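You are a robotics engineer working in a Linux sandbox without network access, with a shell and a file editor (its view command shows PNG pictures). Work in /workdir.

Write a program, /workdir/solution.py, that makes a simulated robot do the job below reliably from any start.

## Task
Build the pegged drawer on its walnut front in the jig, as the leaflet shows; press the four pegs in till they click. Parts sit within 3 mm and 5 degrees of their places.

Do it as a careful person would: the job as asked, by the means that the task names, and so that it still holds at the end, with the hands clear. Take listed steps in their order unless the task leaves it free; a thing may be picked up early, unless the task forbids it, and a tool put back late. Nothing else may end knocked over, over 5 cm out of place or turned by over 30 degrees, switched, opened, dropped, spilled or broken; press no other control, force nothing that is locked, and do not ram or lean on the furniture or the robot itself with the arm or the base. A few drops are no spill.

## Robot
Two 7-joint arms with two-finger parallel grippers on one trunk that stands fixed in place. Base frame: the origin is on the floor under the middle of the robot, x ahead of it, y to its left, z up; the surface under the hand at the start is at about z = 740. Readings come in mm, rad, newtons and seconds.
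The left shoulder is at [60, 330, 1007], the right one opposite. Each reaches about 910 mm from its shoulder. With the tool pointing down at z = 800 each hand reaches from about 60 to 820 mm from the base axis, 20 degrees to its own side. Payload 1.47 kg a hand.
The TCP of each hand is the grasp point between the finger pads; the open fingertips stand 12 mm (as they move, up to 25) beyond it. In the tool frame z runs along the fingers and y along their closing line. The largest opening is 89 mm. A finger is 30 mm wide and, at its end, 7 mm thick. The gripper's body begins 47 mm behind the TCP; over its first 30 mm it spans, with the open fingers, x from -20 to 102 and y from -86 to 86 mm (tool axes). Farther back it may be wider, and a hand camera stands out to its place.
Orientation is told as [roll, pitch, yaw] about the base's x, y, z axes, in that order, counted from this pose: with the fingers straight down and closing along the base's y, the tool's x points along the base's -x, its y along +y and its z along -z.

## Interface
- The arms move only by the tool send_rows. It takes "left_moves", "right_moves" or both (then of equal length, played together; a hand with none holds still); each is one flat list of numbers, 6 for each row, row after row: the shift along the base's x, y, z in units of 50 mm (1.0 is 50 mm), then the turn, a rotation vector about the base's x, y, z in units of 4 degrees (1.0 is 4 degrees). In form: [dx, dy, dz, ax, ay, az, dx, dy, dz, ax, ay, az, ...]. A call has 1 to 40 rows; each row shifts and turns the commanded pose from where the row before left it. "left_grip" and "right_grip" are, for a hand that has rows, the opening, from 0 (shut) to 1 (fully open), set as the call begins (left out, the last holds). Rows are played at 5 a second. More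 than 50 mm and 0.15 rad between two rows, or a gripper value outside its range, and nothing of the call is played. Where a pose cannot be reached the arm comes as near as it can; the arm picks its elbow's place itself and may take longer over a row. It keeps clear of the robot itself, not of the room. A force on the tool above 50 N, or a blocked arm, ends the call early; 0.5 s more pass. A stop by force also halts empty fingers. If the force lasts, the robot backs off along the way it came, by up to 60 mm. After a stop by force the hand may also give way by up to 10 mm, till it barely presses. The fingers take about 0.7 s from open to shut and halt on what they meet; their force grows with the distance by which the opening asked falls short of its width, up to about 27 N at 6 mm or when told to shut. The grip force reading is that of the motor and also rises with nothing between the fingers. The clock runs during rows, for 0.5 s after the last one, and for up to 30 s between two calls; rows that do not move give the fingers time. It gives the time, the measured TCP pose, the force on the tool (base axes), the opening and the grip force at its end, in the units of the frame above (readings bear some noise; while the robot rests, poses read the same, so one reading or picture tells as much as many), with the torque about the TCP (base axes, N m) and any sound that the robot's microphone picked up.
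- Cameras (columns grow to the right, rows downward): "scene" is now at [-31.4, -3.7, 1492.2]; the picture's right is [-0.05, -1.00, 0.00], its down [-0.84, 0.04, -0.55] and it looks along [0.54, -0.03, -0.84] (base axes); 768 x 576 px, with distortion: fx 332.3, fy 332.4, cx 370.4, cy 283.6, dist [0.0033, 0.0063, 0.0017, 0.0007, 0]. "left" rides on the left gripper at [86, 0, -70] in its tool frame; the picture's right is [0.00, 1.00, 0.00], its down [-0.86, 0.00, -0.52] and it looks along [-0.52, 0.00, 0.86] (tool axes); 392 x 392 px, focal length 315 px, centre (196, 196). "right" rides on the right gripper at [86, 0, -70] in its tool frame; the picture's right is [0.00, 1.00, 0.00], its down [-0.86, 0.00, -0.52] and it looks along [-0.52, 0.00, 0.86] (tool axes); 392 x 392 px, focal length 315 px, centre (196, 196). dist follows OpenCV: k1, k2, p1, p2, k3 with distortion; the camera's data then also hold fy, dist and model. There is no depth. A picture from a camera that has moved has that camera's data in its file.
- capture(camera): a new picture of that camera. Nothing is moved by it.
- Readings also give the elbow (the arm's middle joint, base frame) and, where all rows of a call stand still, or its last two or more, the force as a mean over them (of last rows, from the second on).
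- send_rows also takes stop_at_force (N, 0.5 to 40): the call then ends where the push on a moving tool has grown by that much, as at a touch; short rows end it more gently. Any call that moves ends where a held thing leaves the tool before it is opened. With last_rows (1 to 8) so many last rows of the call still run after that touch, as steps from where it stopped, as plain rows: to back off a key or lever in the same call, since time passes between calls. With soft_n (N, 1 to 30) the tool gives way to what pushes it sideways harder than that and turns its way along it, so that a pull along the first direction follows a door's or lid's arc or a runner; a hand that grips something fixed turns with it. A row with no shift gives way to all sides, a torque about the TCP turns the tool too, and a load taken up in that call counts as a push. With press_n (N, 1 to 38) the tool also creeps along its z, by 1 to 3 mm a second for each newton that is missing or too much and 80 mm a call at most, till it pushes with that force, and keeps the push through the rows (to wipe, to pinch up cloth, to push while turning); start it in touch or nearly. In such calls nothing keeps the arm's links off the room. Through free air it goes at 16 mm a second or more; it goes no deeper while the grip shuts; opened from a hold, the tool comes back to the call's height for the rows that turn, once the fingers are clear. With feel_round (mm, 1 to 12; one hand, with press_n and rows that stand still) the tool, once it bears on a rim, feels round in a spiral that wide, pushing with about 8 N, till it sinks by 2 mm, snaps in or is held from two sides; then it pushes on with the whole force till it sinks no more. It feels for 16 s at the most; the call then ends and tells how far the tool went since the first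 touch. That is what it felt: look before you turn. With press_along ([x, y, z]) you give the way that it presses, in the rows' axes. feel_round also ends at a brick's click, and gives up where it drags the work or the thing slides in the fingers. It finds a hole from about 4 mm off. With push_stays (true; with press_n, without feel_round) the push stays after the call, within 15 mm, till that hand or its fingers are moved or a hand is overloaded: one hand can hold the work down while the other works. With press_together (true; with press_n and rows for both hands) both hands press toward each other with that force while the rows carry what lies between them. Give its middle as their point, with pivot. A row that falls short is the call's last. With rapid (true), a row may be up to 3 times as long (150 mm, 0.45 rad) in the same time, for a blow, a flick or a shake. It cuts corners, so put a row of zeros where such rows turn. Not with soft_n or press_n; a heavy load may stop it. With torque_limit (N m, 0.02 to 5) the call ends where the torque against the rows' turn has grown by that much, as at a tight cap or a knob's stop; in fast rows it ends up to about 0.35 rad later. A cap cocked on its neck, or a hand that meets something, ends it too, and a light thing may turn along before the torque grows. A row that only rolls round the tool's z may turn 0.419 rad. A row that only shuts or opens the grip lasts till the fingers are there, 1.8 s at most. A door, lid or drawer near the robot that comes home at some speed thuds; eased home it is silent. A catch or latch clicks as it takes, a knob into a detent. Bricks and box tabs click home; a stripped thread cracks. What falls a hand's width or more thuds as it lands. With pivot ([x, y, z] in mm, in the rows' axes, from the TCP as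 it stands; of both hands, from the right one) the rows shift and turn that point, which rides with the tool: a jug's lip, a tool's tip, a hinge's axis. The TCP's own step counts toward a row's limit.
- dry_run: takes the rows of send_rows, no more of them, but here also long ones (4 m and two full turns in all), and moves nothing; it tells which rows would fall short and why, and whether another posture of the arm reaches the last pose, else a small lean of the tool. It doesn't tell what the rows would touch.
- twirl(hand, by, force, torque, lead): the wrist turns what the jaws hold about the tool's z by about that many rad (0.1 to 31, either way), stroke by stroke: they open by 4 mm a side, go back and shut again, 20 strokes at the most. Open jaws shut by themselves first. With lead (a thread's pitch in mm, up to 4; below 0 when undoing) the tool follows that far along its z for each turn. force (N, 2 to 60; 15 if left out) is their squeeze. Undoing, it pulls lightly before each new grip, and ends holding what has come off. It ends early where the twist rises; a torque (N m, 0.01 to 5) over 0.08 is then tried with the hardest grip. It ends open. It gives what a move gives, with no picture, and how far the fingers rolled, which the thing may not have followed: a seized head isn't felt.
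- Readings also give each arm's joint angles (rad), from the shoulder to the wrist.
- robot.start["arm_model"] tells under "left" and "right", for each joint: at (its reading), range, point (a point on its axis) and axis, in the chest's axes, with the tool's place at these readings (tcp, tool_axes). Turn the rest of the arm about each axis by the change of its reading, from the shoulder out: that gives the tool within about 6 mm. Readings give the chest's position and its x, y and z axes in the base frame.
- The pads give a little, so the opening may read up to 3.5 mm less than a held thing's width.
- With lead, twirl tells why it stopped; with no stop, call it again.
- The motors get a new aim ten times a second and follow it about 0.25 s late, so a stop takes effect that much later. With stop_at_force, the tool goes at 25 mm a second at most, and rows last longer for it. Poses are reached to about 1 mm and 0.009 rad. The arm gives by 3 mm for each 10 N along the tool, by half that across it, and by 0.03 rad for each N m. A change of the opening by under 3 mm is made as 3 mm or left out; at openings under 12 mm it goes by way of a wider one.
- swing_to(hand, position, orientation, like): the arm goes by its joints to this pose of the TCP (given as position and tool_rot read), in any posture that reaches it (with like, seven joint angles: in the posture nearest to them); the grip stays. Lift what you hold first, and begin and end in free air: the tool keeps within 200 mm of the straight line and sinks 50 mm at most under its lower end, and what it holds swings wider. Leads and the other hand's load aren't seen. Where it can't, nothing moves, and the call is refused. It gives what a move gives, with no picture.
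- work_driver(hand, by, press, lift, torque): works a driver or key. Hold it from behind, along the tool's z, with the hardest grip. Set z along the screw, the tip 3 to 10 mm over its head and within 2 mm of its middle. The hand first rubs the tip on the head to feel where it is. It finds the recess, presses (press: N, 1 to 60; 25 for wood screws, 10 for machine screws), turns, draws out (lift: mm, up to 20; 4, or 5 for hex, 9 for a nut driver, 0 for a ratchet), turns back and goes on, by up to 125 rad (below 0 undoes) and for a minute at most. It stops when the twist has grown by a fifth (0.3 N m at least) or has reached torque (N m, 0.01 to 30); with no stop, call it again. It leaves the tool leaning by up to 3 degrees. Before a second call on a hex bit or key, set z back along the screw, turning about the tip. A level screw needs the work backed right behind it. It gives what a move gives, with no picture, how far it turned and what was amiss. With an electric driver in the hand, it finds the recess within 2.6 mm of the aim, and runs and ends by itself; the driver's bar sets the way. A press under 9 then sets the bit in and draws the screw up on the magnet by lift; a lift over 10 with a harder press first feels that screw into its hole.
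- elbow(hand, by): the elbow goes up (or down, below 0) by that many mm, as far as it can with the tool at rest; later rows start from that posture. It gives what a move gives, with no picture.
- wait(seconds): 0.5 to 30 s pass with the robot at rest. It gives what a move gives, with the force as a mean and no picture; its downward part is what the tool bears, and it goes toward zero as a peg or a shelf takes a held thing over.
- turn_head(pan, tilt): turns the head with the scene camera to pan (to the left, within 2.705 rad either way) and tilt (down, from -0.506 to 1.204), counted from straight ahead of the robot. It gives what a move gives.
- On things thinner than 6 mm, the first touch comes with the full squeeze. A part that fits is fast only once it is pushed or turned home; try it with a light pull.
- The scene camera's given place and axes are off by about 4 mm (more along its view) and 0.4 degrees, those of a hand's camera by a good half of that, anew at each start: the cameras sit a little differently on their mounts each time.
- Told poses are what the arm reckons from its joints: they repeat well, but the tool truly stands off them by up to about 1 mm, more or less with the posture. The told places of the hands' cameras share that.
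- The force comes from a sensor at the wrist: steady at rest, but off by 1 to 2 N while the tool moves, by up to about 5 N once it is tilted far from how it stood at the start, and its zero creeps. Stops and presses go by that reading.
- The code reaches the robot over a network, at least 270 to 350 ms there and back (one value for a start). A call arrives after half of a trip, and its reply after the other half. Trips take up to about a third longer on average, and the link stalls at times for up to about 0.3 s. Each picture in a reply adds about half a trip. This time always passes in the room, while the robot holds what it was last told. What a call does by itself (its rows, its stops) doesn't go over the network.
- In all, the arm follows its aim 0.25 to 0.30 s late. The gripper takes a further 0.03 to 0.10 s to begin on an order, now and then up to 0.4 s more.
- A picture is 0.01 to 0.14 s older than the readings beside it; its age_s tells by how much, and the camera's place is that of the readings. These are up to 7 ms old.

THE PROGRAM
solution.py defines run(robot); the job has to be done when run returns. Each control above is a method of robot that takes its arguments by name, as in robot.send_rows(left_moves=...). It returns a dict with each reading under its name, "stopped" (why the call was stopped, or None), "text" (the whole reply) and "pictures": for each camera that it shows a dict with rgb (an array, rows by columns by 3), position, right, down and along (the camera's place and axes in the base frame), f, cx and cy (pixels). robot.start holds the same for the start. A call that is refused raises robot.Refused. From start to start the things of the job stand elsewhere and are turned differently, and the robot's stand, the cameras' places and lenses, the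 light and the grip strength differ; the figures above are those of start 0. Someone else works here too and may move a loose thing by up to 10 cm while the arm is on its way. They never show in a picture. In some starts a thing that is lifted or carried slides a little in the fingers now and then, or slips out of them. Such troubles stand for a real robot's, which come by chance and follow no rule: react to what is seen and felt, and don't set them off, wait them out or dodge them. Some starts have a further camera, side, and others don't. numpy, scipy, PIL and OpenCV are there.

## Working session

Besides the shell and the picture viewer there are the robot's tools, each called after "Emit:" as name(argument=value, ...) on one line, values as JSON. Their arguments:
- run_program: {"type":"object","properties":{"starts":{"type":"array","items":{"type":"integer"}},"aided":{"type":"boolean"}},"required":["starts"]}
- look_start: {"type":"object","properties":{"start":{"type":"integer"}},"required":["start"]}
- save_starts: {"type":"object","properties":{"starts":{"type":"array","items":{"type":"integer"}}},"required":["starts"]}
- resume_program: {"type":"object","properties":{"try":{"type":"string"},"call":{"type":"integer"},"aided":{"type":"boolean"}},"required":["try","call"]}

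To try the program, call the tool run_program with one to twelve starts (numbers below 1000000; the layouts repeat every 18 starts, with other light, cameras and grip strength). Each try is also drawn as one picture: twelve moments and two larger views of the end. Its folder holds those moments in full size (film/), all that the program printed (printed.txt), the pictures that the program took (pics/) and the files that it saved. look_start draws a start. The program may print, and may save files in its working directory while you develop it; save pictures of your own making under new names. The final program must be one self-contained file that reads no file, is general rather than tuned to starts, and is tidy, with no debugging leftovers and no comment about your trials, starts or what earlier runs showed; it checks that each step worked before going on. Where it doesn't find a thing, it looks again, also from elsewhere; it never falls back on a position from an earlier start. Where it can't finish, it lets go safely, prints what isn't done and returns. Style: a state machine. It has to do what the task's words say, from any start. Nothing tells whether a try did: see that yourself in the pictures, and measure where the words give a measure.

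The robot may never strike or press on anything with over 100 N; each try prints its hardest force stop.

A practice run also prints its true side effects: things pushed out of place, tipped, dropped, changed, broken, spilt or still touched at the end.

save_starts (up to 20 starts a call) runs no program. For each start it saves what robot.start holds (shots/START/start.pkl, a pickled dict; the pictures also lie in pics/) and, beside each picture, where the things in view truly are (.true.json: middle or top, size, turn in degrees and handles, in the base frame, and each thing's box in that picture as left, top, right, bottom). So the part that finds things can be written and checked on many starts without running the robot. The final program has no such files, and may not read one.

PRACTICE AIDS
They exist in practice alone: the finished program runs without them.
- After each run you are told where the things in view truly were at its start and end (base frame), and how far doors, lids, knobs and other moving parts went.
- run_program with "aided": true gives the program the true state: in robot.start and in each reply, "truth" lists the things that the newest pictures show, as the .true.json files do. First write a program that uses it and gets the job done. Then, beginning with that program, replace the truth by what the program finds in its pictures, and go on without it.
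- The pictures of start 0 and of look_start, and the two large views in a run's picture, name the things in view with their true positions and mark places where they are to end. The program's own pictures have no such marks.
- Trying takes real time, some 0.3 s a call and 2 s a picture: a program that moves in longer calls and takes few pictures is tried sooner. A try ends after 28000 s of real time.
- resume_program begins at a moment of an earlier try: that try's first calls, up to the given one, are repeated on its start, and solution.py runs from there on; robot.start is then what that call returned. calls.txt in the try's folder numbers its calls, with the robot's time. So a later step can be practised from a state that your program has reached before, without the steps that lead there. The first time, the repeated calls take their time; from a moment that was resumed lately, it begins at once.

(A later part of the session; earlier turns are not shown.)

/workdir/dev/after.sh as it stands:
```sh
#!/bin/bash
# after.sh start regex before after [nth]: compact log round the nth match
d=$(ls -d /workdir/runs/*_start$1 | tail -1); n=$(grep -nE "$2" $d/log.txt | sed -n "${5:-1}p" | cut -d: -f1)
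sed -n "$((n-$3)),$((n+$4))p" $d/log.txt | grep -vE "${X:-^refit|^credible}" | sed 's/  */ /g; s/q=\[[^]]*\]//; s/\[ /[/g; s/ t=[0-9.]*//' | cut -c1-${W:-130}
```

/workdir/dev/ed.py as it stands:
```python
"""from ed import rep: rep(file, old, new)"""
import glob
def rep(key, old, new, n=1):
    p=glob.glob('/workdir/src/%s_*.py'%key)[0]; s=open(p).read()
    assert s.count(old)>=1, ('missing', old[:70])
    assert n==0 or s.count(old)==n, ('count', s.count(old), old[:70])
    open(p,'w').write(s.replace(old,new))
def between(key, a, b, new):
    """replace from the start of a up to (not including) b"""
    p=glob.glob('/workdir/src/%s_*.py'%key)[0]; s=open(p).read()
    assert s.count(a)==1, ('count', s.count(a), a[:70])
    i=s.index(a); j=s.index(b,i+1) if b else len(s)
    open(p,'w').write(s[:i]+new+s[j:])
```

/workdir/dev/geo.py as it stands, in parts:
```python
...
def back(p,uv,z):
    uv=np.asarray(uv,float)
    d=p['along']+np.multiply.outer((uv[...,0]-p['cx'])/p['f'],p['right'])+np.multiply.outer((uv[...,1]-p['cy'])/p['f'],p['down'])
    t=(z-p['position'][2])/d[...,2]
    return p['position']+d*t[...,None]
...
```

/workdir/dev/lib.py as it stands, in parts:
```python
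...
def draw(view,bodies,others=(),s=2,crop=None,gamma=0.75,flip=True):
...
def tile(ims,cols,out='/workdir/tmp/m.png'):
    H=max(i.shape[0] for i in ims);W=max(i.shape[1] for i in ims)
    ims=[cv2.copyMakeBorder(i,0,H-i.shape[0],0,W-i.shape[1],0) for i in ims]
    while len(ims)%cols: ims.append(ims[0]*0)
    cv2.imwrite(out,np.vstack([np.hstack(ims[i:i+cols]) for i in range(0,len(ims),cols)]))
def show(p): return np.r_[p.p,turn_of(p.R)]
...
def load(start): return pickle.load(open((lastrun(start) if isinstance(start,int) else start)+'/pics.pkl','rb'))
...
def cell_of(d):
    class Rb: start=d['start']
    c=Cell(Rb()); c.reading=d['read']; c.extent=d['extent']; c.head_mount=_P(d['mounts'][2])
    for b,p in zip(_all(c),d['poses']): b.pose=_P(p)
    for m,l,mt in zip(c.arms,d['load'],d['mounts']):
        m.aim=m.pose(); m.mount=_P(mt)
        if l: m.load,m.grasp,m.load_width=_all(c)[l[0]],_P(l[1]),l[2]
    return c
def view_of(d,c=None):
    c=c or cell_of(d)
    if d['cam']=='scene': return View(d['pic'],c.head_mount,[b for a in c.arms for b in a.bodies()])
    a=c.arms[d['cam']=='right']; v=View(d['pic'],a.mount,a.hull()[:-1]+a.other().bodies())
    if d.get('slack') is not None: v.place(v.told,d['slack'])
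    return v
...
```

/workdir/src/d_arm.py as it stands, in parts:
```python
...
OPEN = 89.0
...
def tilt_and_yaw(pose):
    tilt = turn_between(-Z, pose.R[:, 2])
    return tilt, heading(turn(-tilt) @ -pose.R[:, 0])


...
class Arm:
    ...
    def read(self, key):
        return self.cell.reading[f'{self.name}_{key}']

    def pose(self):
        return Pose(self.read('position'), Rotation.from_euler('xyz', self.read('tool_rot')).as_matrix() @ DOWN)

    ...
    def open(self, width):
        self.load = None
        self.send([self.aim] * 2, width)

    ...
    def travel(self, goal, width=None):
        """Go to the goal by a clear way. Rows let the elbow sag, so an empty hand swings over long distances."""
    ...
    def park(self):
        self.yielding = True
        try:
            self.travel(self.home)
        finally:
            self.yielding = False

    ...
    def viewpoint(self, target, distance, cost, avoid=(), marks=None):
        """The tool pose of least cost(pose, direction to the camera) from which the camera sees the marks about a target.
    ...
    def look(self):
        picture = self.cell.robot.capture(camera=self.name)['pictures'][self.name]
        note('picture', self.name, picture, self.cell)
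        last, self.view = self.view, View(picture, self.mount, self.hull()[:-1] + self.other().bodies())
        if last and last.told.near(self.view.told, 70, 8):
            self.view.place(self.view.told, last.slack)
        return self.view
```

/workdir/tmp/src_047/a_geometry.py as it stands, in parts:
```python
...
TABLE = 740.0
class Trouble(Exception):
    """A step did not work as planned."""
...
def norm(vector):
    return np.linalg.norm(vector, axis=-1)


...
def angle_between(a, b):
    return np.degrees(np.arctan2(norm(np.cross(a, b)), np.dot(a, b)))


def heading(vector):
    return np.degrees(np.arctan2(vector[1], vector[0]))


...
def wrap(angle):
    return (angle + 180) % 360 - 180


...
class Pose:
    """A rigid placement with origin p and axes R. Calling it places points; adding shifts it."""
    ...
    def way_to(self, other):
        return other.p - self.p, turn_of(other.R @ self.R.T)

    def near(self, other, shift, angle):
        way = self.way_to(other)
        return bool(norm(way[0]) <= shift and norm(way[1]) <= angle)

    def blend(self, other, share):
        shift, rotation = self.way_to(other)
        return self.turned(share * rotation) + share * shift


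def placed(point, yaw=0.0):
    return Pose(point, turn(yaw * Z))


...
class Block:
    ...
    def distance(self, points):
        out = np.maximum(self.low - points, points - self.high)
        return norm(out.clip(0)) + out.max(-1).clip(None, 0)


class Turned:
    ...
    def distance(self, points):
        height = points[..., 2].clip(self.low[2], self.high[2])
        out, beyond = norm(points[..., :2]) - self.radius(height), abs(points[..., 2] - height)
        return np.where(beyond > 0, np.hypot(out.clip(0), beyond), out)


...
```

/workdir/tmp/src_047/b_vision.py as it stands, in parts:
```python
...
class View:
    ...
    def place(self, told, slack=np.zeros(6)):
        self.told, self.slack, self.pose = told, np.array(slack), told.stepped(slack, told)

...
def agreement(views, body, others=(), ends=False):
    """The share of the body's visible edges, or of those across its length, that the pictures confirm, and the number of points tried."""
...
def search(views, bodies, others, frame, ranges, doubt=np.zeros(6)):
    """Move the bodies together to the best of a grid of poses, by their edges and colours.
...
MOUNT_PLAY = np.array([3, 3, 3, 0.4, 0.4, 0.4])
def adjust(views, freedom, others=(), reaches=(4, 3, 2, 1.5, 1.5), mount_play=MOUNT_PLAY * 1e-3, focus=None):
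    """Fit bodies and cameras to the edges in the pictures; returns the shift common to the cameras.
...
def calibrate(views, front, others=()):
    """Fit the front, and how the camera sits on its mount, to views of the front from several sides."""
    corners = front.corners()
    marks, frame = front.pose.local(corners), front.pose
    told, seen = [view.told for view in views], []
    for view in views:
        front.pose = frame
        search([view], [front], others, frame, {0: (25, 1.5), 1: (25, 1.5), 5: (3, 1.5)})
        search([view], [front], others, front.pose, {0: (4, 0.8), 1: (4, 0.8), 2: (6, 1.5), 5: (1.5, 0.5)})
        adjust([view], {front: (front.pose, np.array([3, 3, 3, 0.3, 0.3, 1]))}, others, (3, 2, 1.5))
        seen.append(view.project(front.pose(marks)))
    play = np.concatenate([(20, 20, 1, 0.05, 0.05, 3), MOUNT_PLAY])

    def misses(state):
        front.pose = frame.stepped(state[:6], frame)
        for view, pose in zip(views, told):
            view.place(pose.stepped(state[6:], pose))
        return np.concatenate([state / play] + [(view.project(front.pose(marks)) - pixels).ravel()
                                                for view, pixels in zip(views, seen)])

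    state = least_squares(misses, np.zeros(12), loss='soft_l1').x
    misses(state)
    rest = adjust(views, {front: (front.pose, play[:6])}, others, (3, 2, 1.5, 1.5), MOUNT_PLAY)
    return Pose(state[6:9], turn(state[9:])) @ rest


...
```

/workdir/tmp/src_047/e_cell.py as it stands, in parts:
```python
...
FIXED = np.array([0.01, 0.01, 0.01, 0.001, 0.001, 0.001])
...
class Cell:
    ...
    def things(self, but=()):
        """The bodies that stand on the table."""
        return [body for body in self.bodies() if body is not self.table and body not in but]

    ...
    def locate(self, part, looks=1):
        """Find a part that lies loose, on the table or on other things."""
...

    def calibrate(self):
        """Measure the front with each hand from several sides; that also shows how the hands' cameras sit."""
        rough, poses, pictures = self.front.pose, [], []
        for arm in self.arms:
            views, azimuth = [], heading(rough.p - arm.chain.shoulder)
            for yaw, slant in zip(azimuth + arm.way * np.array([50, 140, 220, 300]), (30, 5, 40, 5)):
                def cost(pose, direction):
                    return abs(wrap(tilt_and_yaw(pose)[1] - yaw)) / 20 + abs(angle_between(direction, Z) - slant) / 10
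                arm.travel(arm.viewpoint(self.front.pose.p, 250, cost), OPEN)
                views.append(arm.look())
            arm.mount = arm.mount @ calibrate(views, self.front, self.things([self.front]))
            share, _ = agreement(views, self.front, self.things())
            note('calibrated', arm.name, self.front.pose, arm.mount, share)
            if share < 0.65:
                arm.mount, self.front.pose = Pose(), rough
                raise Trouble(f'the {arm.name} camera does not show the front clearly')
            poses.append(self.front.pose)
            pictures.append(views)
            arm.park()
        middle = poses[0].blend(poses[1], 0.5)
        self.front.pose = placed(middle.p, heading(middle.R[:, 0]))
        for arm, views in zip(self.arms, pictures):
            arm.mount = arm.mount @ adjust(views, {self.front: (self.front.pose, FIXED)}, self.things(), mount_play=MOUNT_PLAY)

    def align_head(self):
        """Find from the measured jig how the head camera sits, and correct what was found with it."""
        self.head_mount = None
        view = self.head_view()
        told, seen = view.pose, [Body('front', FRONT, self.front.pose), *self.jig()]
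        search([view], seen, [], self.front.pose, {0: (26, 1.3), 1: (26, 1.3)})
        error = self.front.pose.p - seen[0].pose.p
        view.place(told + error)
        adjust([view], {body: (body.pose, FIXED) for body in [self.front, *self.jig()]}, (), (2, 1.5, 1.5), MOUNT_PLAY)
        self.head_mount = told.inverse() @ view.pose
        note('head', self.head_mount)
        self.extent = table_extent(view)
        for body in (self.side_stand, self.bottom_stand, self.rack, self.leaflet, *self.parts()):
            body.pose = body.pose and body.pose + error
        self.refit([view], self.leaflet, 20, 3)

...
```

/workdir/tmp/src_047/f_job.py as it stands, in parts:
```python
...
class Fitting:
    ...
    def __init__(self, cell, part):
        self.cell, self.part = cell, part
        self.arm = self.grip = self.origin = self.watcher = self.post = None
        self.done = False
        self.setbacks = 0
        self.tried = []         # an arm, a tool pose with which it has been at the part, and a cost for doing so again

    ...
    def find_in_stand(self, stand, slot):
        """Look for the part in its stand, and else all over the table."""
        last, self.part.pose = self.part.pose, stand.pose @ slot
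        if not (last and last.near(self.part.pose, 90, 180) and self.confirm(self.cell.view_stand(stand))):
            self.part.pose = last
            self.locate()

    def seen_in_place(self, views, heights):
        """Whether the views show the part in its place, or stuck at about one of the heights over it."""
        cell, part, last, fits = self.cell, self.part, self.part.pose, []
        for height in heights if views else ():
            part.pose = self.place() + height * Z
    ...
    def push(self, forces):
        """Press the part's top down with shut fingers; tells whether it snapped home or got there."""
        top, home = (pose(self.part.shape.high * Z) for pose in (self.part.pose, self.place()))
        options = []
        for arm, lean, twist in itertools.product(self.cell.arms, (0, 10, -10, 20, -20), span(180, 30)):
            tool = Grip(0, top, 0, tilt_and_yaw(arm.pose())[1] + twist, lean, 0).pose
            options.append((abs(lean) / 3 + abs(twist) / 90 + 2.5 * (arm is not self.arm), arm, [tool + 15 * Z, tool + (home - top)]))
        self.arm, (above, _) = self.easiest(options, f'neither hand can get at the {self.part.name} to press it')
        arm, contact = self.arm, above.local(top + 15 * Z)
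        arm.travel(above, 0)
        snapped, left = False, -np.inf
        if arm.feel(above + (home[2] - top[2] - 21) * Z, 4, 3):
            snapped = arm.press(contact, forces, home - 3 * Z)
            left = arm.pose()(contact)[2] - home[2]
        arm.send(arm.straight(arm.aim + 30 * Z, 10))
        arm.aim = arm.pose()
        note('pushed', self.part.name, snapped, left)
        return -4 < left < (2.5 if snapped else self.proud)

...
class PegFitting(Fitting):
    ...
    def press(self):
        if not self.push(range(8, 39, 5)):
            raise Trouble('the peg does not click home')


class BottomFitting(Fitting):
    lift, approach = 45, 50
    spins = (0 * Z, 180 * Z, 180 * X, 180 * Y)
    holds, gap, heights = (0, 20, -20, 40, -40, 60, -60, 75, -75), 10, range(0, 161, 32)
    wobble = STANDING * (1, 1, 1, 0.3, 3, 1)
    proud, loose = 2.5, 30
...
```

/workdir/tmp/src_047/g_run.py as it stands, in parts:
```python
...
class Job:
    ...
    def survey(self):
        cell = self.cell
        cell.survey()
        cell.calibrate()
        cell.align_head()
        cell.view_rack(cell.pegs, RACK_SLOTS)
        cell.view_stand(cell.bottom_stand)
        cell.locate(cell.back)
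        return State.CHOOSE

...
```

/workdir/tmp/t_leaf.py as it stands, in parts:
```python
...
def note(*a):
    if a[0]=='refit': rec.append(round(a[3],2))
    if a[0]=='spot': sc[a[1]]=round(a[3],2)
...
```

```bash
cd /workdir && cat > tmp/t_cal.py <<'E'
exec(open('/workdir/dev/lib.py').read())
P=load('/workdir/runs/047_start139'); c=cell_of(P[1]); print(show(c.front.pose))
a=c.arms[0]; vs=[view_of(P[i]) for i in (1,2,3,4)]
others=c.things([c.front]); front=c.front; frame=front.pose; ims=[]
for v in vs:
    front.pose=frame
    search([v],[front],others,frame,{0:(25,1.5),1:(25,1.5),5:(3,1.5)}); p1=show(front.pose)
    search([v],[front],others,front.pose,{0:(4,.8),1:(4,.8),2:(6,1.5),5:(1.5,.5)}); p2=show(front.pose)
    adjust([v],{front:(front.pose,np.array([3,3,3,.3,.3,1]))},others,(3,2,1.5))
    print(p1,p2,show(front.pose),agreement([v],front,others))
    ims.append(draw(v,[front],others,s=1.7))
tile(ims,2)
E
python3 tmp/t_cal.py; grep -h "^calibrated" runs/0[34]*/log.txt | sed 's/\[/ /g; s/\]/ /g' | awk '{print $5, $9,$10,$11, $15}' | sort -n | sed -n '1,3p;$p' ; grep -h "^calibrated" runs/0[34]*/log.txt | sed 's/\[/ /g; s/\]/ /g' | awk '{print $15, $5, $9,$10,$11}' | sort -n | head -5
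```

```text
[437.98  54.51 770.     0.     0.     0.  ]
[433.48  51.51 770.     0.     0.     0.  ] [435.08  50.71 765.5    0.     0.     0.  ] [435.12  51.03 766.68  -0.05   0.21   0.04] (np.float64(0.9662077596996246), 799)
[431.98  50.01 770.     0.     0.     0.  ] [431.18  52.41 764.     0.     0.     0.  ] [431.52  52.02 765.17   0.09  -0.04   0.11] (np.float64(0.7190721649484536), 776)
[428.98  50.01 770.     0.     0.     0.  ] [426.58  50.81 765.5    0.     0.     0.  ] [426.54  50.78 767.2    0.11  -0.27  -0.06] (np.float64(0.9826435246995995), 749)
[428.98  59.01 770.     0.     0.     0.  ] [429.78  59.81 765.5    0.     0.     0.  ] [429.39  59.08 765.63  -0.14   0.04   0.1 ] (np.float64(0.5812743823146944), 769)
768.83 1.01 -3.07 1.17 0.91
768.93 1.82 -2.02 0.09 0.90
768.94 0.26 1.16 1.54 0.92
776.37 0.63 1.8 -10.42 0.78
0.78 776.37 0.63 1.8 -10.42
0.82 770.04 2.27 -2.11 0.21
0.84 770.81 1.65 -2.04 4.27
0.84 770.88 1.65 -2.08 4.18
0.84 770.9 1.61 -2.13 4.21
```

View /workdir/tmp/m.png

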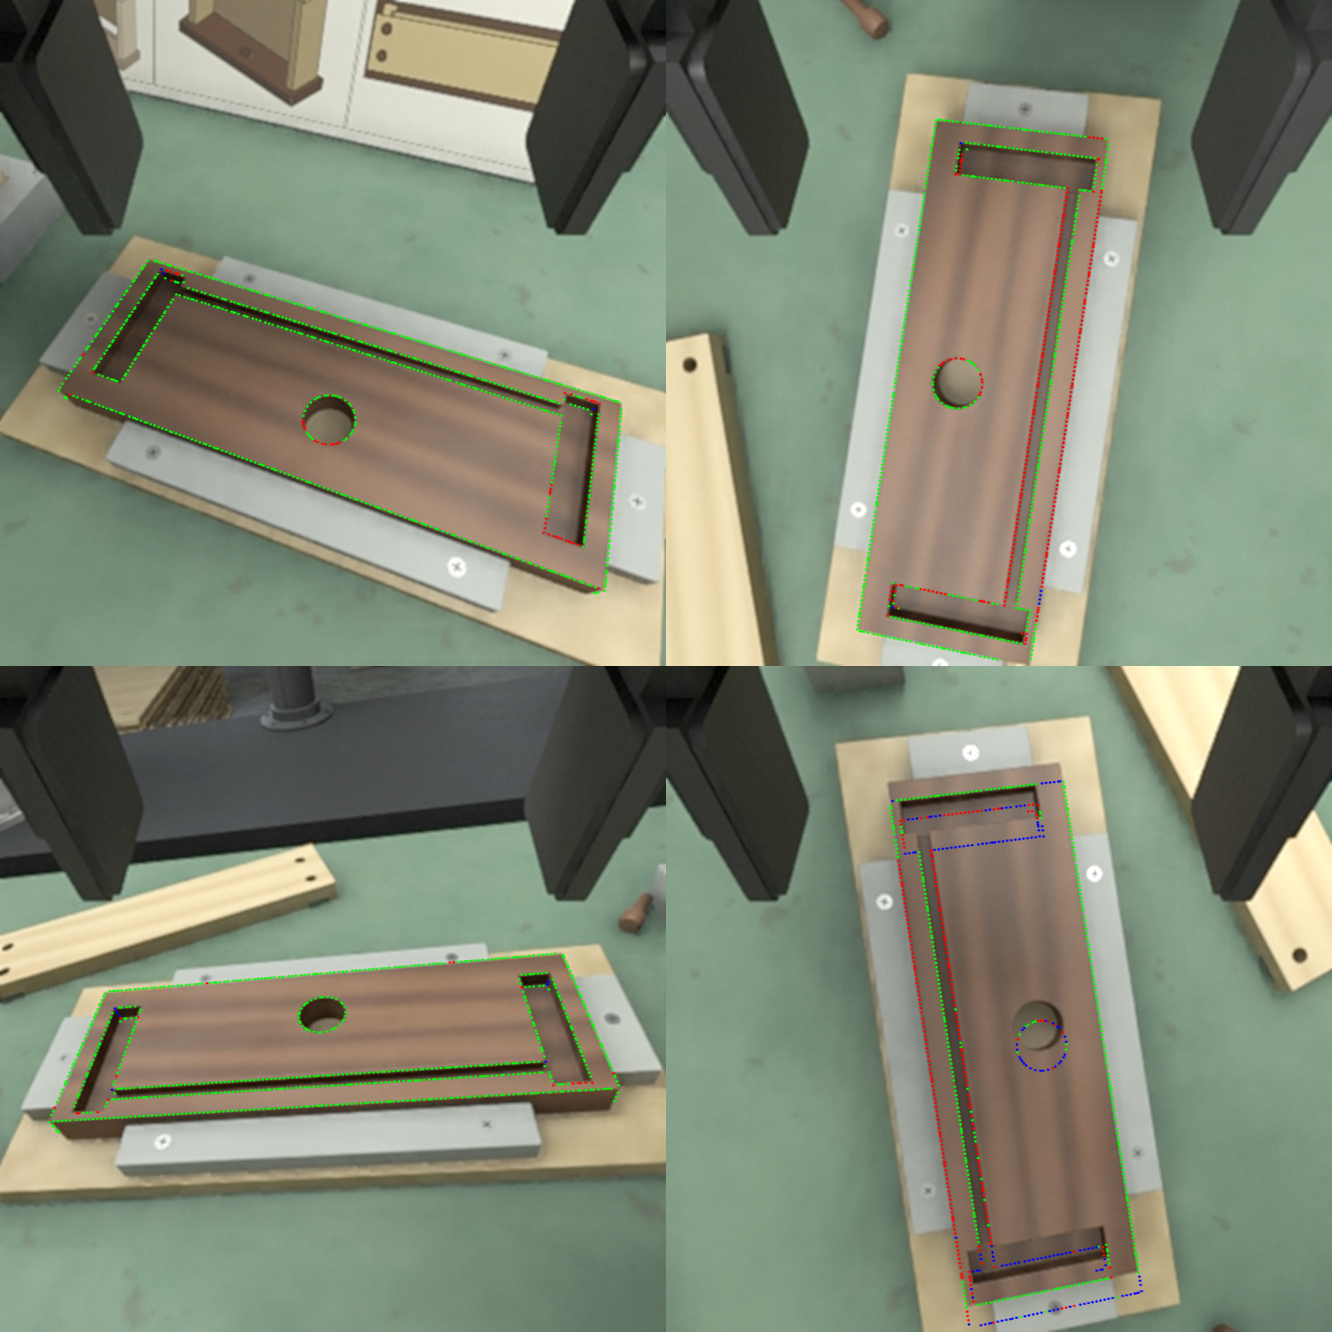

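```bash
cd /workdir && python3 - <<'E'
import sys; sys.path.insert(0,'/workdir/dev')
from ed import *
rep('b','''        search([view], [front], others, frame, {0: (25, 1.5), 1: (25, 1.5), 5: (3, 1.5)})
        search([view], [front], others, front.pose, {0: (4, 0.8), 1: (4, 0.8), 2: (6, 1.5), 5: (1.5, 0.5)})
''','''        search([view], [front], others, frame, {0: (25, 1.5), 1: (25, 1.5), 2: (8, 4), 5: (3, 1.5)})
        search([view], [front], others, front.pose, {0: (3, 0.8), 1: (12, 0.8), 2: (4.5, 1.5), 5: (1.5, 0.5)})
''')
E
cat > tmp/t_cal2.py <<'E'
exec(open('/workdir/dev/lib.py').read())
import time
for run in sys.argv[1:]:
    try: P=load(run)
    except Exception: continue
    if P[0]['cam']!='scene': continue
    k=[i for i,d in enumerate(P) if d['cam']=='left'][0]
    c=cell_of(P[k]); rough=c.front.pose; out=[]; poses=[]; t=time.time()
    for h in (0,1):
        vs=[view_of(P[i]) for i in range(k+4*h,k+4*h+4)]
        m=calibrate(vs,c.front,c.things([c.front])); poses.append(c.front.pose)
        out.append('%s z%.1f %s'%(m.p.round(1),c.front.pose.p[2],' '.join('%.2f'%agreement([v],c.front,c.things())[0] for v in vs)))
    print(run[-12:],' | '.join(out),'apart %.1f %.2f'%(norm(poses[0].p-poses[1].p),norm(poses[0].way_to(poses[1])[1])),'%.0fs'%(time.time()-t),flush=True)
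E
(OMP_NUM_THREADS=1 timeout 560 python3 tmp/t_cal2.py runs/047_start139 runs/047_start14* runs/042_* > tmp/o1.txt 2>&1 ) &  OMP_NUM_THREADS=1 timeout 560 python3 tmp/t_cal2.py runs/040_* runs/036_* > tmp/o2.txt 2>&1; wait; cat tmp/o1.txt tmp/o2.txt | sed 's/  */ /g; s/.*start//'
```

```text
139 [ 0.3 -2.3 -5.1] z770.1 0.88 0.70 0.98 0.82 | [-0.3 -3.7 0.4] z770.5 0.95 0.93 0.91 0.88 apart 1.8 0.39 16s
140 [-3.2 -4.2 -2.4] z770.1 0.96 0.86 0.95 0.95 | [-2.1 -1.1 -4.2] z770.3 0.99 0.98 0.88 0.96 apart 1.3 0.20 19s
141 [2.2 0.4 1.1] z770.4 0.97 0.81 0.98 0.97 | [-2.1 -1.3 0.1] z770.3 0.96 0.98 0.89 0.94 apart 1.5 0.03 19s
142 [-0.8 0.3 0.7] z769.8 0.88 0.84 0.87 0.98 | [-2.2 -2.2 3. ] z770.9 0.97 0.92 0.86 0.86 apart 1.8 0.03 18s
143 [ 1.1 2.3 -0.7] z770.3 0.86 0.86 0.93 0.78 | [-2.9 -1.4 -3.5] z770.5 0.86 0.95 0.99 0.89 apart 1.2 0.03 19s
144 [ 1.4 -4.1 -1.4] z770.5 0.91 0.80 0.99 0.98 | [ 1.2 -1.1 1.2] z771.3 0.97 0.87 0.86 0.86 apart 1.9 0.12 18s
145 [ 0.5 0.5 -3.3] z770.2 0.97 0.86 0.98 0.96 | [ 3. -1.5 -0.6] z770.4 0.87 0.97 0.93 0.93 apart 1.4 0.30 19s
146 [-2.1 -0.9 -0.7] z770.6 0.98 0.94 0.98 0.96 | [-0.3 1.2 -0.3] z770.9 0.97 0.98 0.94 0.94 apart 1.5 0.38 18s
147 [ 3. 0.2 -3.3] z771.1 0.86 0.85 0.88 0.85 | [-2.5 0.3 -2.4] z770.7 0.87 0.89 0.91 0.89 apart 0.8 0.07 18s
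124 [-1.5 1.1 3.1] z770.0 0.89 0.89 0.87 0.98 | [ 1.1 -2.6 -3.4] z770.6 0.98 0.85 0.98 0.90 apart 1.9 0.05 19s
125 [ 2.3 -2.1 0.2] z770.0 0.83 0.76 0.98 0.72 | [-0.3 -0.4 -1.1] z770.6 0.97 0.84 0.90 0.85 apart 1.7 0.10 19s
126 [-2.8 -1.4 -1.5] z770.3 0.98 0.87 0.87 0.90 | [-0.9 0.5 -0.2] z770.4 0.97 0.94 0.87 0.88 apart 1.1 0.16 19s
127 [ 0. 0.6 -1.8] z770.6 0.98 0.84 0.98 0.90 | [ 0.3 -3.5 -3. ] z770.3 0.92 0.98 0.98 0.95 apart 0.8 0.23 18s
128 [ 3.1 1.2 -1.6] z770.8 0.98 0.89 0.99 0.97 | [ 2.5 -0.5 2. ] z770.4 0.97 0.98 0.98 0.96 apart 1.7 0.22 18s
129 [ 0.5 -4. -1.8] z770.5 0.90 0.87 0.99 0.76 | [-2.4 -0.7 -5.7] z770.5 0.87 0.92 0.94 0.87 apart 1.6 0.41 16s
130 [-2.2 -1.3 -3.2] z769.6 0.85 0.97 0.90 0.95 | [-0.3 -0.3 1.1] z770.6 0.92 0.95 0.98 0.95 apart 1.9 0.05 17s
131 [-0.4 -1.2 -0.8] z770.2 0.85 0.86 0.86 0.96 | [-1. -1.8 2.5] z770.4 0.91 0.83 0.89 0.94 apart 1.0 0.09 18s
132 [ 0.2 -0.1 2.3] z770.4 0.91 0.86 0.98 0.96 | [ 0.2 -0.9 -1.7] z770.5 0.92 0.97 0.89 0.91 apart 1.2 0.13 19s
133 [1. 1.3 2.1] z770.2 0.94 0.74 0.99 0.76 | [ 1.8 -3.3 2.3] z770.4 0.98 0.93 0.91 0.90 apart 1.2 0.16 18s
134 [-2.2 -1. 2.1] z770.2 0.97 0.84 0.88 0.93 | [ 0. -1. 1.8] z770.5 0.97 0.95 0.86 0.90 apart 1.4 0.15 18s
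135 [ 2.2 -1.1 4.6] z770.2 0.96 0.98 0.87 0.94 | [-0.2 0.7 2.5] z770.7 0.97 0.94 0.87 0.92 apart 2.1 0.17 19s
112 [0.9 0.3 0.5] z769.9 0.85 0.96 0.87 0.97 | [-0.5 1.1 -1.1] z770.2 0.88 0.97 0.98 0.96 apart 1.8 0.22 17s
113 [-0.6 0.4 -2.1] z770.3 0.86 0.81 0.97 0.96 | [-2.5 -1.3 0.7] z770.4 0.87 0.85 0.87 0.95 apart 1.9 0.13 18s
114 [-1.8 -0.2 0.4] z769.9 0.86 0.72 0.98 0.85 | [ 0.8 -1.4 4. ] z770.6 0.87 0.89 0.85 0.89 apart 1.4 0.12 18s
115 [ 1.8 -2.2 0.5] z770.5 0.91 0.86 0.96 0.83 | [-0.4 -0.5 -3.5] z770.9 0.90 0.91 0.91 0.87 apart 2.1 0.13 18s
116 [-0.5 1.2 -3.1] z770.3 0.97 0.76 0.99 0.83 | [-0.4 -1.3 1.2] z770.3 0.98 0.92 0.89 0.88 apart 1.4 0.15 19s
117 [-1.9 -0.2 -0.1] z770.3 0.97 0.83 0.95 0.88 | [-1.4 0.6 1.8] z770.5 0.97 0.92 0.87 0.87 apart 1.6 0.08 18s
118 [-0.1 1.4 -0.2] z770.1 0.92 0.89 0.88 0.91 | [-2.4 -1.4 2.2] z769.6 0.87 0.94 0.98 0.88 apart 2.2 0.03 18s
119 [ 0.7 -0.2 0.1] z770.2 0.86 0.76 0.98 0.83 | [ 1.5 -2.8 0.4] z770.0 0.92 0.84 0.91 0.90 apart 0.9 0.07 18s
120 [ 2.2 -0.7 -1.1] z769.9 0.88 0.92 0.88 0.98 | [-0.6 0.2 -3.8] z770.1 0.96 0.93 0.88 0.87 apart 1.2 0.01 18s
121 [-2.6 -0.2 0.2] z770.6 0.88 0.83 0.99 0.95 | [1.7 0.7 1.6] z770.6 0.90 0.89 0.87 0.87 apart 1.3 0.01 19s
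122 [ 2.1 -0.7 -2. ] z769.9 0.93 0.82 0.97 0.98 | [-2.9 0.7 1.4] z770.4 0.92 0.96 0.98 0.96 apart 1.3 0.50 20s
123 [ 0.1 -2.2 -4.7] z770.6 0.97 0.88 0.98 0.97 | [ 0. -0.9 -1.4] z770.8 0.97 0.97 0.97 0.95 apart 1.5 0.05 20s
100 [ 1.1 0.4 -1.3] z769.8 0.92 0.86 0.99 0.82 | [ 0.6 -1.5 1.2] z770.6 0.86 0.84 0.98 0.86 apart 1.7 0.07 18s
101 [2.4 1.7 1.3] z770.7 0.92 0.82 0.98 0.76 | [ 0.1 -1.2 3.9] z770.9 0.88 0.95 0.87 0.89 apart 1.2 0.20 17s
102 [-1.6 -0.1 -4.6] z770.3 0.87 0.85 0.92 0.97 | [-1.1 -2.4 -1.2] z771.1 0.97 0.93 0.95 0.89 apart 1.5 0.11 18s
103 [ 1.2 -1.4 -4.4] z770.2 0.86 0.87 0.98 0.87 | [-1.3 -1.3 3.2] z770.6 0.87 0.97 0.89 0.87 apart 1.2 0.03 15s
104 [ 0.2 -1.8 1.2] z770.7 0.86 0.83 0.98 0.97 | [ 1.3 0.9 -3.8] z770.5 0.85 0.98 0.86 0.95 apart 0.5 0.03 18s
105 [-0.3 -0.8 -0.2] z771.4 0.96 0.94 0.97 0.93 | [ 0.4 -1.5 4.4] z771.1 0.98 0.99 0.99 0.95 apart 1.2 0.21 19s
106 [ 0.5 -0.2 -3.3] z770.0 0.98 0.89 0.86 0.98 | [2.2 0.7 3.9] z770.6 0.97 0.86 0.86 0.85 apart 2.3 0.03 18s
107 [ 2.8 0. -1.9] z769.8 0.89 0.95 0.86 0.94 | [ 0.8 -0.9 -0.1] z770.3 0.90 0.95 0.88 0.92 apart 1.2 0.01 18s
108 [ 1.5 -1.4 -3.3] z770.0 0.87 0.84 0.98 0.86 | [1.4 0.1 2.1] z770.3 0.96 0.93 0.86 0.91 apart 1.0 0.10 19s
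109 [ 1.1 -1.6 -3.3] z771.2 0.97 0.90 0.98 0.93 | [ 0.1 0.4 -1.6] z770.7 0.87 0.97 0.94 0.94 apart 2.3 0.14 17s
110 [0. 0.5 1.4] z770.7 0.98 0.94 0.98 0.96 | [3.3 0.6 4.1] z770.1 0.97 1.00 0.98 0.96 apart 1.3 0.05 15s
111 [-1.3 -1.8 -1. ] z769.9 0.85 0.85 0.97 0.87 | [-1. -1.8 -2.9] z770.3 0.96 0.94 0.94 0.94 apart 0.9 0.26 15s
```

```bash
cd /workdir && grep -nE "TROUBLE|^plan|^blob|^lies \[|in place|pushed" runs/047_start139/log.txt | sed -n 32,62p | sed 's/  */ /g' | cut -c1-120; X='^refit|^credible|^  pic' W=125 dev/after.sh 139 'cannot see how the peg' 30 6
```

```text
556:plan peg left 9.08 [ 1.88 22.66 38.05 90.26 -98.04 45.99]
557:plan peg right 9.38 [ 6.25 -21.47 20.25 -1.39 125.99 118.03]
583:blob peg [247.02 133.21 740. ]
594:lies [222.29 139.23 743.53 63.78 57.19 34.65]
608:lies [225.41 138.33 743.3 12.41 84.41 -30.84]
609:plan peg right 10.61 [-21.72 7.64 37.92 21.26 124.56 -10.83]
674:TROUBLE the right hand did not reach its place
684:in place peg [31, 41] [ 0.4 -0.19 19.91 0.14 0.01 -0. ]
705:pushed peg True -2.28
708:in place peg [12] [ 0.45 -0.81 -0.49 -0.45 0.09 -0.09]
714:plan peg left 4.50 [ 0. 0. 50.96 180. -0. 0. ]
723:TROUBLE the peg is not where it was
734:blob peg [337.37 356.62 764.01]
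754:lies [336.34 345.76 744.6 -3.61 -5.08 24.47]
755:plan peg left 5.06 [ 3.03 1.75 54. 168.77 45.22 -22.22]
816:pushed peg True -4.16
817:TROUBLE the peg does not click home
828:in place peg [] [-0.35 1.38 11.73 0.74 -0.7 -0.15]
838:blob peg [448.9 -57.36 934.07]
856:lies [443.07 -50.43 905.09 11.08 -11.53 84.61]
857:plan peg right 8.39 [ 0. 3.5 54. 119.27 -119.27 15.7 ]
877:TROUBLE cannot see how the peg sits in the fingers
888:in place peg [] [-0.53 8.9 7.29 15.49 -1.62 -5.21]
898:blob peg [407.54 151.74 837.47]
934:lies [420.92 171.21 786.14 44.1 73.08 46.3 ]
935:TROUBLE neither hand can get at the peg as it lies
943:blob peg [407.92 151.72 837.62]
970:lies [407.7 153.18 810.55 104.77 33.31 107.11]
971:TROUBLE neither hand can get at the peg as it lies
979:blob peg [408.42 151.71 837.04]
1006:lies [437.19 153.3 807.44 111.67 -39.24 -99.83]
 send r p=[430.1 -36.5 1053.5] tilt=[-13. -7.6] yaw=-60.3 F=[1.1, -0.8, -0.9] w=88.8  
lies peg [4, 21]
lies [443.07 -50.43 905.09 11.08 -11.53 84.61]
plan peg right 8.39 [0. 3.5 54. 119.27 -119.27 15.7 ]
 swing l p=[515.5 50. 1069.6] tilt=[-25.8 14.9] yaw=-140.0 F=[-0.3, -0.3, 0.2] w=88.8  
 send l p=[516.7 51.4 1030.7] tilt=[-39.1 22.7] yaw=-140.0 F=[-0.1, -0.5, 0.9] w=88.8  
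 send r p=[430.7 -37.8 1069.9] tilt=[-12.8 -7.6] yaw=-60.3 F=[1.3, -0.8, -0.8] w=88.8  
 swing r p=[442.7 -60.3 1069.9] tilt=[-0.6 0.3] yaw=85.2 F=[1.2, -0.6, -0.1] w=88.8  
 send r p=[442.5 -61.1 988.5] tilt=[-0.1 0.3] yaw=85.3 F=[1.2, -0.8, -0.5] w=25.6  
 send r p=[443. -58.1 988.9] tilt=[-0.1 0.3] yaw=85.3 F=[1.5, -0.2, -0.5] w=25.6  
 send r p=[443. -58.2 959. ] tilt=[-0.1 0.3] yaw=85.3 F=[1.4, -0.3, 0.8] w=25.6  
 send r p=[443. -58.1 960.1] tilt=[-0.1 0.3] yaw=85.3 F=[0.8, -0.2, 2.3] w=12.8  
 send r p=[442.9 -57.4 999.8] tilt=[-0.1 0.3] yaw=85.3 F=[1.7, 0.9, -4.0] w=12.8  
 send r p=[444. -54.5 1025.5] tilt=[-14.5 0.4] yaw=89.7 F=[1.3, -0.4, -2.4] w=12.4  
measure peg [443.72 -56.84 979.41 12.14 0.45 -0.38] 42 in hand moved [0.01 1.46 9.64 11.63 0.16 0.02]
measure peg [443.82 -56.03 987.56 20.55 0.37 -0.4 ] 43 in hand moved [0.05 2.35 17.78 20.04 0.1 0.02]
TROUBLE cannot see how the peg sits in the fingers
 send r p=[442.7 -58.6 1001. ] tilt=[-0.5 0.6] yaw=85.1 F=[0.9, -1.0, -0.6] w=12.8  
 send r p=[442.5 -58.3 970.4] tilt=[-0.5 0.6] yaw=85.0 F=[1.3, -2.2, 0.7] w=12.4  stopped in row 14 (right hand): the force o
 send r p=[442.4 -58.5 970.4] tilt=[-0.5 0.6] yaw=85.0 F=[1.2, -0.6, 0.0] w=25.6  
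 send r p=[442.9 -58.2 1000.8] tilt=[-0.5 0.6] yaw=85.0 F=[1.1, -0.9, -0.6] w=25.6  
 send l p=[517.2 52.6 1069.8] tilt=[-26.1 15.4] yaw=-139.8 F=[-0.1, -0.3, 0.0] w=88.8  
 swing l p=[442.1 114. 1070. ] tilt=[-30. -0.1] yaw=60.2 F=[-0.1, -0.3, 0.2] w=88.8  
```

```bash
cd /workdir && python3 - <<'E'
import sys; sys.path.insert(0,'/workdir/dev')
from ed import *
between('e','''    def calibrate(self):''','''    def align_head(self):''','''    def calibrate(self, attempt):
        """Measure the front with each hand from several sides; that also shows how the hands' cameras sit."""
        poses, pictures, mounts = [], [], []
        for arm in self.arms:
            arm.mount, views, azimuth = Pose(), [], heading(self.front.pose.p - arm.chain.shoulder) + wrap(100 * attempt) / 6
            for yaw, slant in zip(azimuth + arm.way * np.array([50, 140, 220, 300]), (30, 5, 40, 5)):
                def cost(pose, direction):
                    return abs(wrap(tilt_and_yaw(pose)[1] - yaw)) / 20 + abs(angle_between(direction, Z) - slant) / 10
                arm.travel(arm.viewpoint(self.front.pose.p, 250, cost), OPEN)
                views.append(arm.look())
            mounts.append(calibrate(views, self.front, self.things([self.front])))
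            share = min(agreement([view], self.front, self.things(), ends)[0] for view in views for ends in (False, True))
            note('calibrated', arm.name, self.front.pose, mounts[-1], share)
            if share < 0.5 or abs(self.front.pose.p[2] - TABLE - 30) > 3.5:
                raise Trouble(f'the {arm.name} camera does not show the front clearly')
            poses.append(self.front.pose)
            pictures.append(views)
            arm.park()
        if not poses[0].near(poses[1], 4, 1.2):
            raise Trouble('the hands see the front in different places')
        middle = poses[0].blend(poses[1], 0.5)
        self.front.pose = placed(middle.p, heading(middle.R[:, 0]))
        for arm, views, mount in zip(self.arms, pictures, mounts):
            arm.mount = mount @ adjust(views, {self.front: (self.front.pose, FIXED)}, self.things(), mount_play=MOUNT_PLAY)

''')
rep('g','cell.calibrate()','cell.calibrate(self.fitting.setbacks)')
rep('f','''        self.done = False
''','''        self.done = self.clicked = False
''')
rep('f','''        return -4 < left < (2.5 if snapped else self.proud)''','''        self.clicked = snapped and -6 < left < 2.5
        return self.clicked or -4 < left < self.proud''')
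rep('f','''            self.part.pose = last
            self.locate()

    def grips(self):
        """By the head.''','''            self.part.pose = last
            self.locate()
            if cell.back.distance(self.part.pose(12 * Z)) < -2:
                raise Trouble('the peg that is seen already sticks in the back')

    def grips(self):
        """By the head.''')
rep('f','''            raise Trouble('the peg does not click home')
''','''            raise Trouble('the peg does not click home')

    def sits(self):
        """A click at the right height tells that as well as a picture."""
        if self.clicked:
            self.part.pose = self.place()
        return self.clicked or super().sits()
''')
E
sed -i "s/' '.join('%.2f'%agreement(\[v\],c.front,c.things())\[0\] for v in vs)/' '.join('%.2f'%agreement([v],c.front,c.things(),True)[0] for v in vs)/" tmp/t_cal2.py
(OMP_NUM_THREADS=1 timeout 560 python3 tmp/t_cal2.py runs/047_* runs/042_* > tmp/o1.txt 2>&1 ) &  OMP_NUM_THREADS=1 timeout 560 python3 tmp/t_cal2.py runs/040_* runs/036_* > tmp/o2.txt 2>&1; wait; cat tmp/o1.txt tmp/o2.txt | sed 's/\[[^]]*\]//g; s/.*start//; s/apart.*//; s/z7[0-9.]*//g; s/|//' | awk '{m=9; for(i=2;i<=NF;i++) if($i<m) m=$i; print m, $1}' | sort -n | head -8 | tr '\n' ';'; grep -n "def distance" -A8 src/a_geometry.py | head -40
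```

```text
0.81 106;0.82 120;0.82 142;0.83 105;0.83 125;0.83 145;0.84 103;0.85 109;188:    def distance(self, points):
189-        out = np.maximum(self.low - points, points - self.high)
190-        return norm(out.clip(0)) + out.max(-1).clip(None, 0)
191-
192-
193-class Turned:
194-    """A solid of revolution about z, given by the (z, radius) corners of its profile."""
195-
196-    def __init__(self, profile, rims, colour):
--
229:    def distance(self, points):
230-        height = points[..., 2].clip(self.low[2], self.high[2])
231-        out, beyond = norm(points[..., :2]) - self.radius(height), abs(points[..., 2] - height)
232-        return np.where(beyond > 0, np.hypot(out.clip(0), beyond), out)
233-
234-
235-class Body:
236-    """A shape at a pose."""
237-
--
260:    def distance(self, points):
261-        return self.shape.distance(self.pose.local(points))
262-
263-
264-# ---------------------------------------------------------------- the drawer's parts
265-# Each part's axes are those of the finished drawer: x toward the grooves, y along the front, z up.
266-
267-PITCH = 107.5               # from the drawer's middle to the middle of a side
268-HOUSING_DEPTH = 9.0
```

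```bash
cd /workdir && X='^refit|^  s' W=125 dev/after.sh 140 'cannot see how the peg' 14 22; echo ------; X='^refit|^credible|^  pic' W=150 dev/after.sh 146 'does not go into its' 12 14
```

```text
 pic 100 right
 pic 101 left
measure peg [593.64 -93.07 935.69 1.36 0.64 -0.32] 1 in hand moved [-0.03 1.79 -0.41 1.92 0.67 0.01]
credible peg 0.68 99 0.29 0.27
 pic 102 right
 pic 103 left
measure peg [594.24 -93.5 928.26 0.68 0.14 -0.27] 1 in hand moved [0.24 -0.28 0.69 0.93 0.52 0. ]
credible peg 0.75 75 0.17 0.14
measure peg [593.85 -94.17 928.34 3.05 1.19 -0.31] 42 in hand moved [-0.15 -0.96 0.76 3.29 1.58 -0.05]
credible peg 0.72 80 0.15 0.18
measure peg [598.87 -104.43 930.43 -4.46 -2.59 -0.29] 43 in hand moved [4.94 -11.2 2.78 -4.2 -2.22 -0. ]
credible peg 0.82 89 0.12 0.41
TROUBLE cannot see how the peg sits in the fingers
 pic 104 right
 pic 105 left
measure peg [594.26 -96.1 968.14 -2.07 -1.28 0.2 ] 42 in hand moved [0.44 -2.26 -0.09 -1.95 -0.88 -0.01]
credible peg 0.68 99 0.33 0.26
 pic 106 right
 pic 107 left
measure peg [593.73 -92.73 935.6 -0.46 -0.67 -0.02] 1 in hand moved [-0.25 1.59 0.09 -0.26 -0.27 0.01]
credible peg 0.61 97 0.36 0.22
 pic 108 right
 pic 109 left
measure peg [593.81 -92.72 927.96 2.31 0.74 0.02] 1 in hand moved [-0.02 0.01 0.07 2.17 0.93 -0.02]
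credible peg 0.80 82 0.15 0.27
measure peg [593.98 -94.07 927.96 -2.47 -1.73 0.03] 42 in hand moved [0.14 -1.34 0.07 -2.61 -1.54 0. ]
credible peg 0.87 76 0.14 0.25
measure peg [598.88 -103.77 929.07 -3.23 -1.75 0.04] 43 in hand moved [5.04 -11.05 1.18 -3.37 -1.56 0.01]
credible peg 0.76 90 0.12 0.42
TROUBLE cannot see how the peg sits in the fingers
------
 send l p=[580.2 -157.8 921.9] tilt=[-0.3 -20.2] yaw=179.5 F=[-0.1, 0.3, -0.9] w=14.8  
 send l p=[580.7 -158. 918.7] tilt=[-0.3 -20.2] yaw=179.5 F=[0.1, 0.3, 0.0] w=14.8  stopped in row 4 (left hand): the force on the tool changed by as 
 send l p=[581.9 -157.7 913.9] tilt=[-0.3 -20.6] yaw=-180.0 F=[1.2, 0.7, 6.8] w=14.8  
felt None
measure right side [587.28 -157.86 765.5 -0.12 -0.04 -0. ] 1 in hand moved [0.07 -0.31 0.05 -0.12 0.26 -0.01]
measure right side [572.87 -156.73 768.29 0.23 5.98 0.03] 12 in hand moved [-14.32 0.82 2.92 0.23 6.27 0.02]
side [-12.6 0.75 6.56 0.22 5.98 0.14]
TROUBLE the right side does not go into its housing
 send l p=[579.2 -158.2 926.9] tilt=[-0.3 -20.5] yaw=-179.9 F=[0.3, 0.0, -0.9] w=14.8  
 send l p=[580.1 -158.1 981.6] tilt=[-0.4 -26.2] yaw=-179.8 F=[0.0, 0.1, -1.1] w=14.8  
measure right side [585.3 -158.01 833.92 -0.13 0.38 0.14] 2 in hand moved [0.1 -0.4 -1.89 -0.16 -0.04 -0.03]
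 send l p=[580.1 -158. 922.4] tilt=[-0.3 -26.6] yaw=-179.9 F=[0.0, 0.0, -1.0] w=14.8  
measure right side [586.7 -157.3 776.75 0.04 -0.1 0.11] 1 in hand moved [0.37 0.35 1.99 0.07 -0.08 0.04]
 send l p=[579.3 -158. 919.8] tilt=[-0.3 -26.6] yaw=-179.9 F=[-0.2, 0.1, -0.8] w=14.8  
 send l p=[579.2 -158.1 907.4] tilt=[-0.1 -26.7] yaw=-179.9 F=[0.7, -0.2, 2.2] w=14.8  
```

```bash
cd /workdir; wc -l src/*.py; diff -r tmp/src_047 src | head -300
```

```text
   296 src/a_geometry.py
   291 src/b_vision.py
   233 src/c_finding.py
   511 src/d_arm.py
   351 src/e_cell.py
   631 src/f_job.py
   128 src/g_run.py
  2441 total
diff -r tmp/src_047/b_vision.py src/b_vision.py
254,255c254,255
<         search([view], [front], others, frame, {0: (25, 1.5), 1: (25, 1.5), 5: (3, 1.5)})
<         search([view], [front], others, front.pose, {0: (4, 0.8), 1: (4, 0.8), 2: (6, 1.5), 5: (1.5, 0.5)})
---
>         search([view], [front], others, frame, {0: (25, 1.5), 1: (25, 1.5), 2: (8, 4), 5: (3, 1.5)})
>         search([view], [front], others, front.pose, {0: (3, 0.8), 1: (12, 0.8), 2: (4.5, 1.5), 5: (1.5, 0.5)})
diff -r tmp/src_047/e_cell.py src/e_cell.py
270c270
<     def calibrate(self):
---
>     def calibrate(self, attempt):
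272c272
<         rough, poses, pictures = self.front.pose, [], []
---
>         poses, pictures, mounts = [], [], []
274c274
<             views, azimuth = [], heading(rough.p - arm.chain.shoulder)
---
>             arm.mount, views, azimuth = Pose(), [], heading(self.front.pose.p - arm.chain.shoulder) + wrap(100 * attempt) / 6
280,284c280,283
<             arm.mount = arm.mount @ calibrate(views, self.front, self.things([self.front]))
<             share, _ = agreement(views, self.front, self.things())
<             note('calibrated', arm.name, self.front.pose, arm.mount, share)
<             if share < 0.65:
<                 arm.mount, self.front.pose = Pose(), rough
---
>             mounts.append(calibrate(views, self.front, self.things([self.front])))
>             share = min(agreement([view], self.front, self.things(), ends)[0] for view in views for ends in (False, True))
>             note('calibrated', arm.name, self.front.pose, mounts[-1], share)
>             if share < 0.5 or abs(self.front.pose.p[2] - TABLE - 30) > 3.5:
288a288,289
>         if not poses[0].near(poses[1], 4, 1.2):
>             raise Trouble('the hands see the front in different places')
291,292c292,293
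<         for arm, views in zip(self.arms, pictures):
<             arm.mount = arm.mount @ adjust(views, {self.front: (self.front.pose, FIXED)}, self.things(), mount_play=MOUNT_PLAY)
---
>         for arm, views, mount in zip(self.arms, pictures, mounts):
>             arm.mount = mount @ adjust(views, {self.front: (self.front.pose, FIXED)}, self.things(), mount_play=MOUNT_PLAY)
diff -r tmp/src_047/f_job.py src/f_job.py
46c46
<         self.done = False
---
>         self.done = self.clicked = False
351c351,352
<         return -4 < left < (2.5 if snapped else self.proud)
---
>         self.clicked = snapped and -6 < left < 2.5
>         return self.clicked or -4 < left < self.proud
508a510,511
>             if cell.back.distance(self.part.pose(12 * Z)) < -2:
>                 raise Trouble('the peg that is seen already sticks in the back')
553a557,562
> 
>     def sits(self):
>         """A click at the right height tells that as well as a picture."""
>         if self.clicked:
>             self.part.pose = self.place()
>         return self.clicked or super().sits()
diff -r tmp/src_047/g_run.py src/g_run.py
49c49
<         cell.calibrate()
---
>         cell.calibrate(self.fitting.setbacks)
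```

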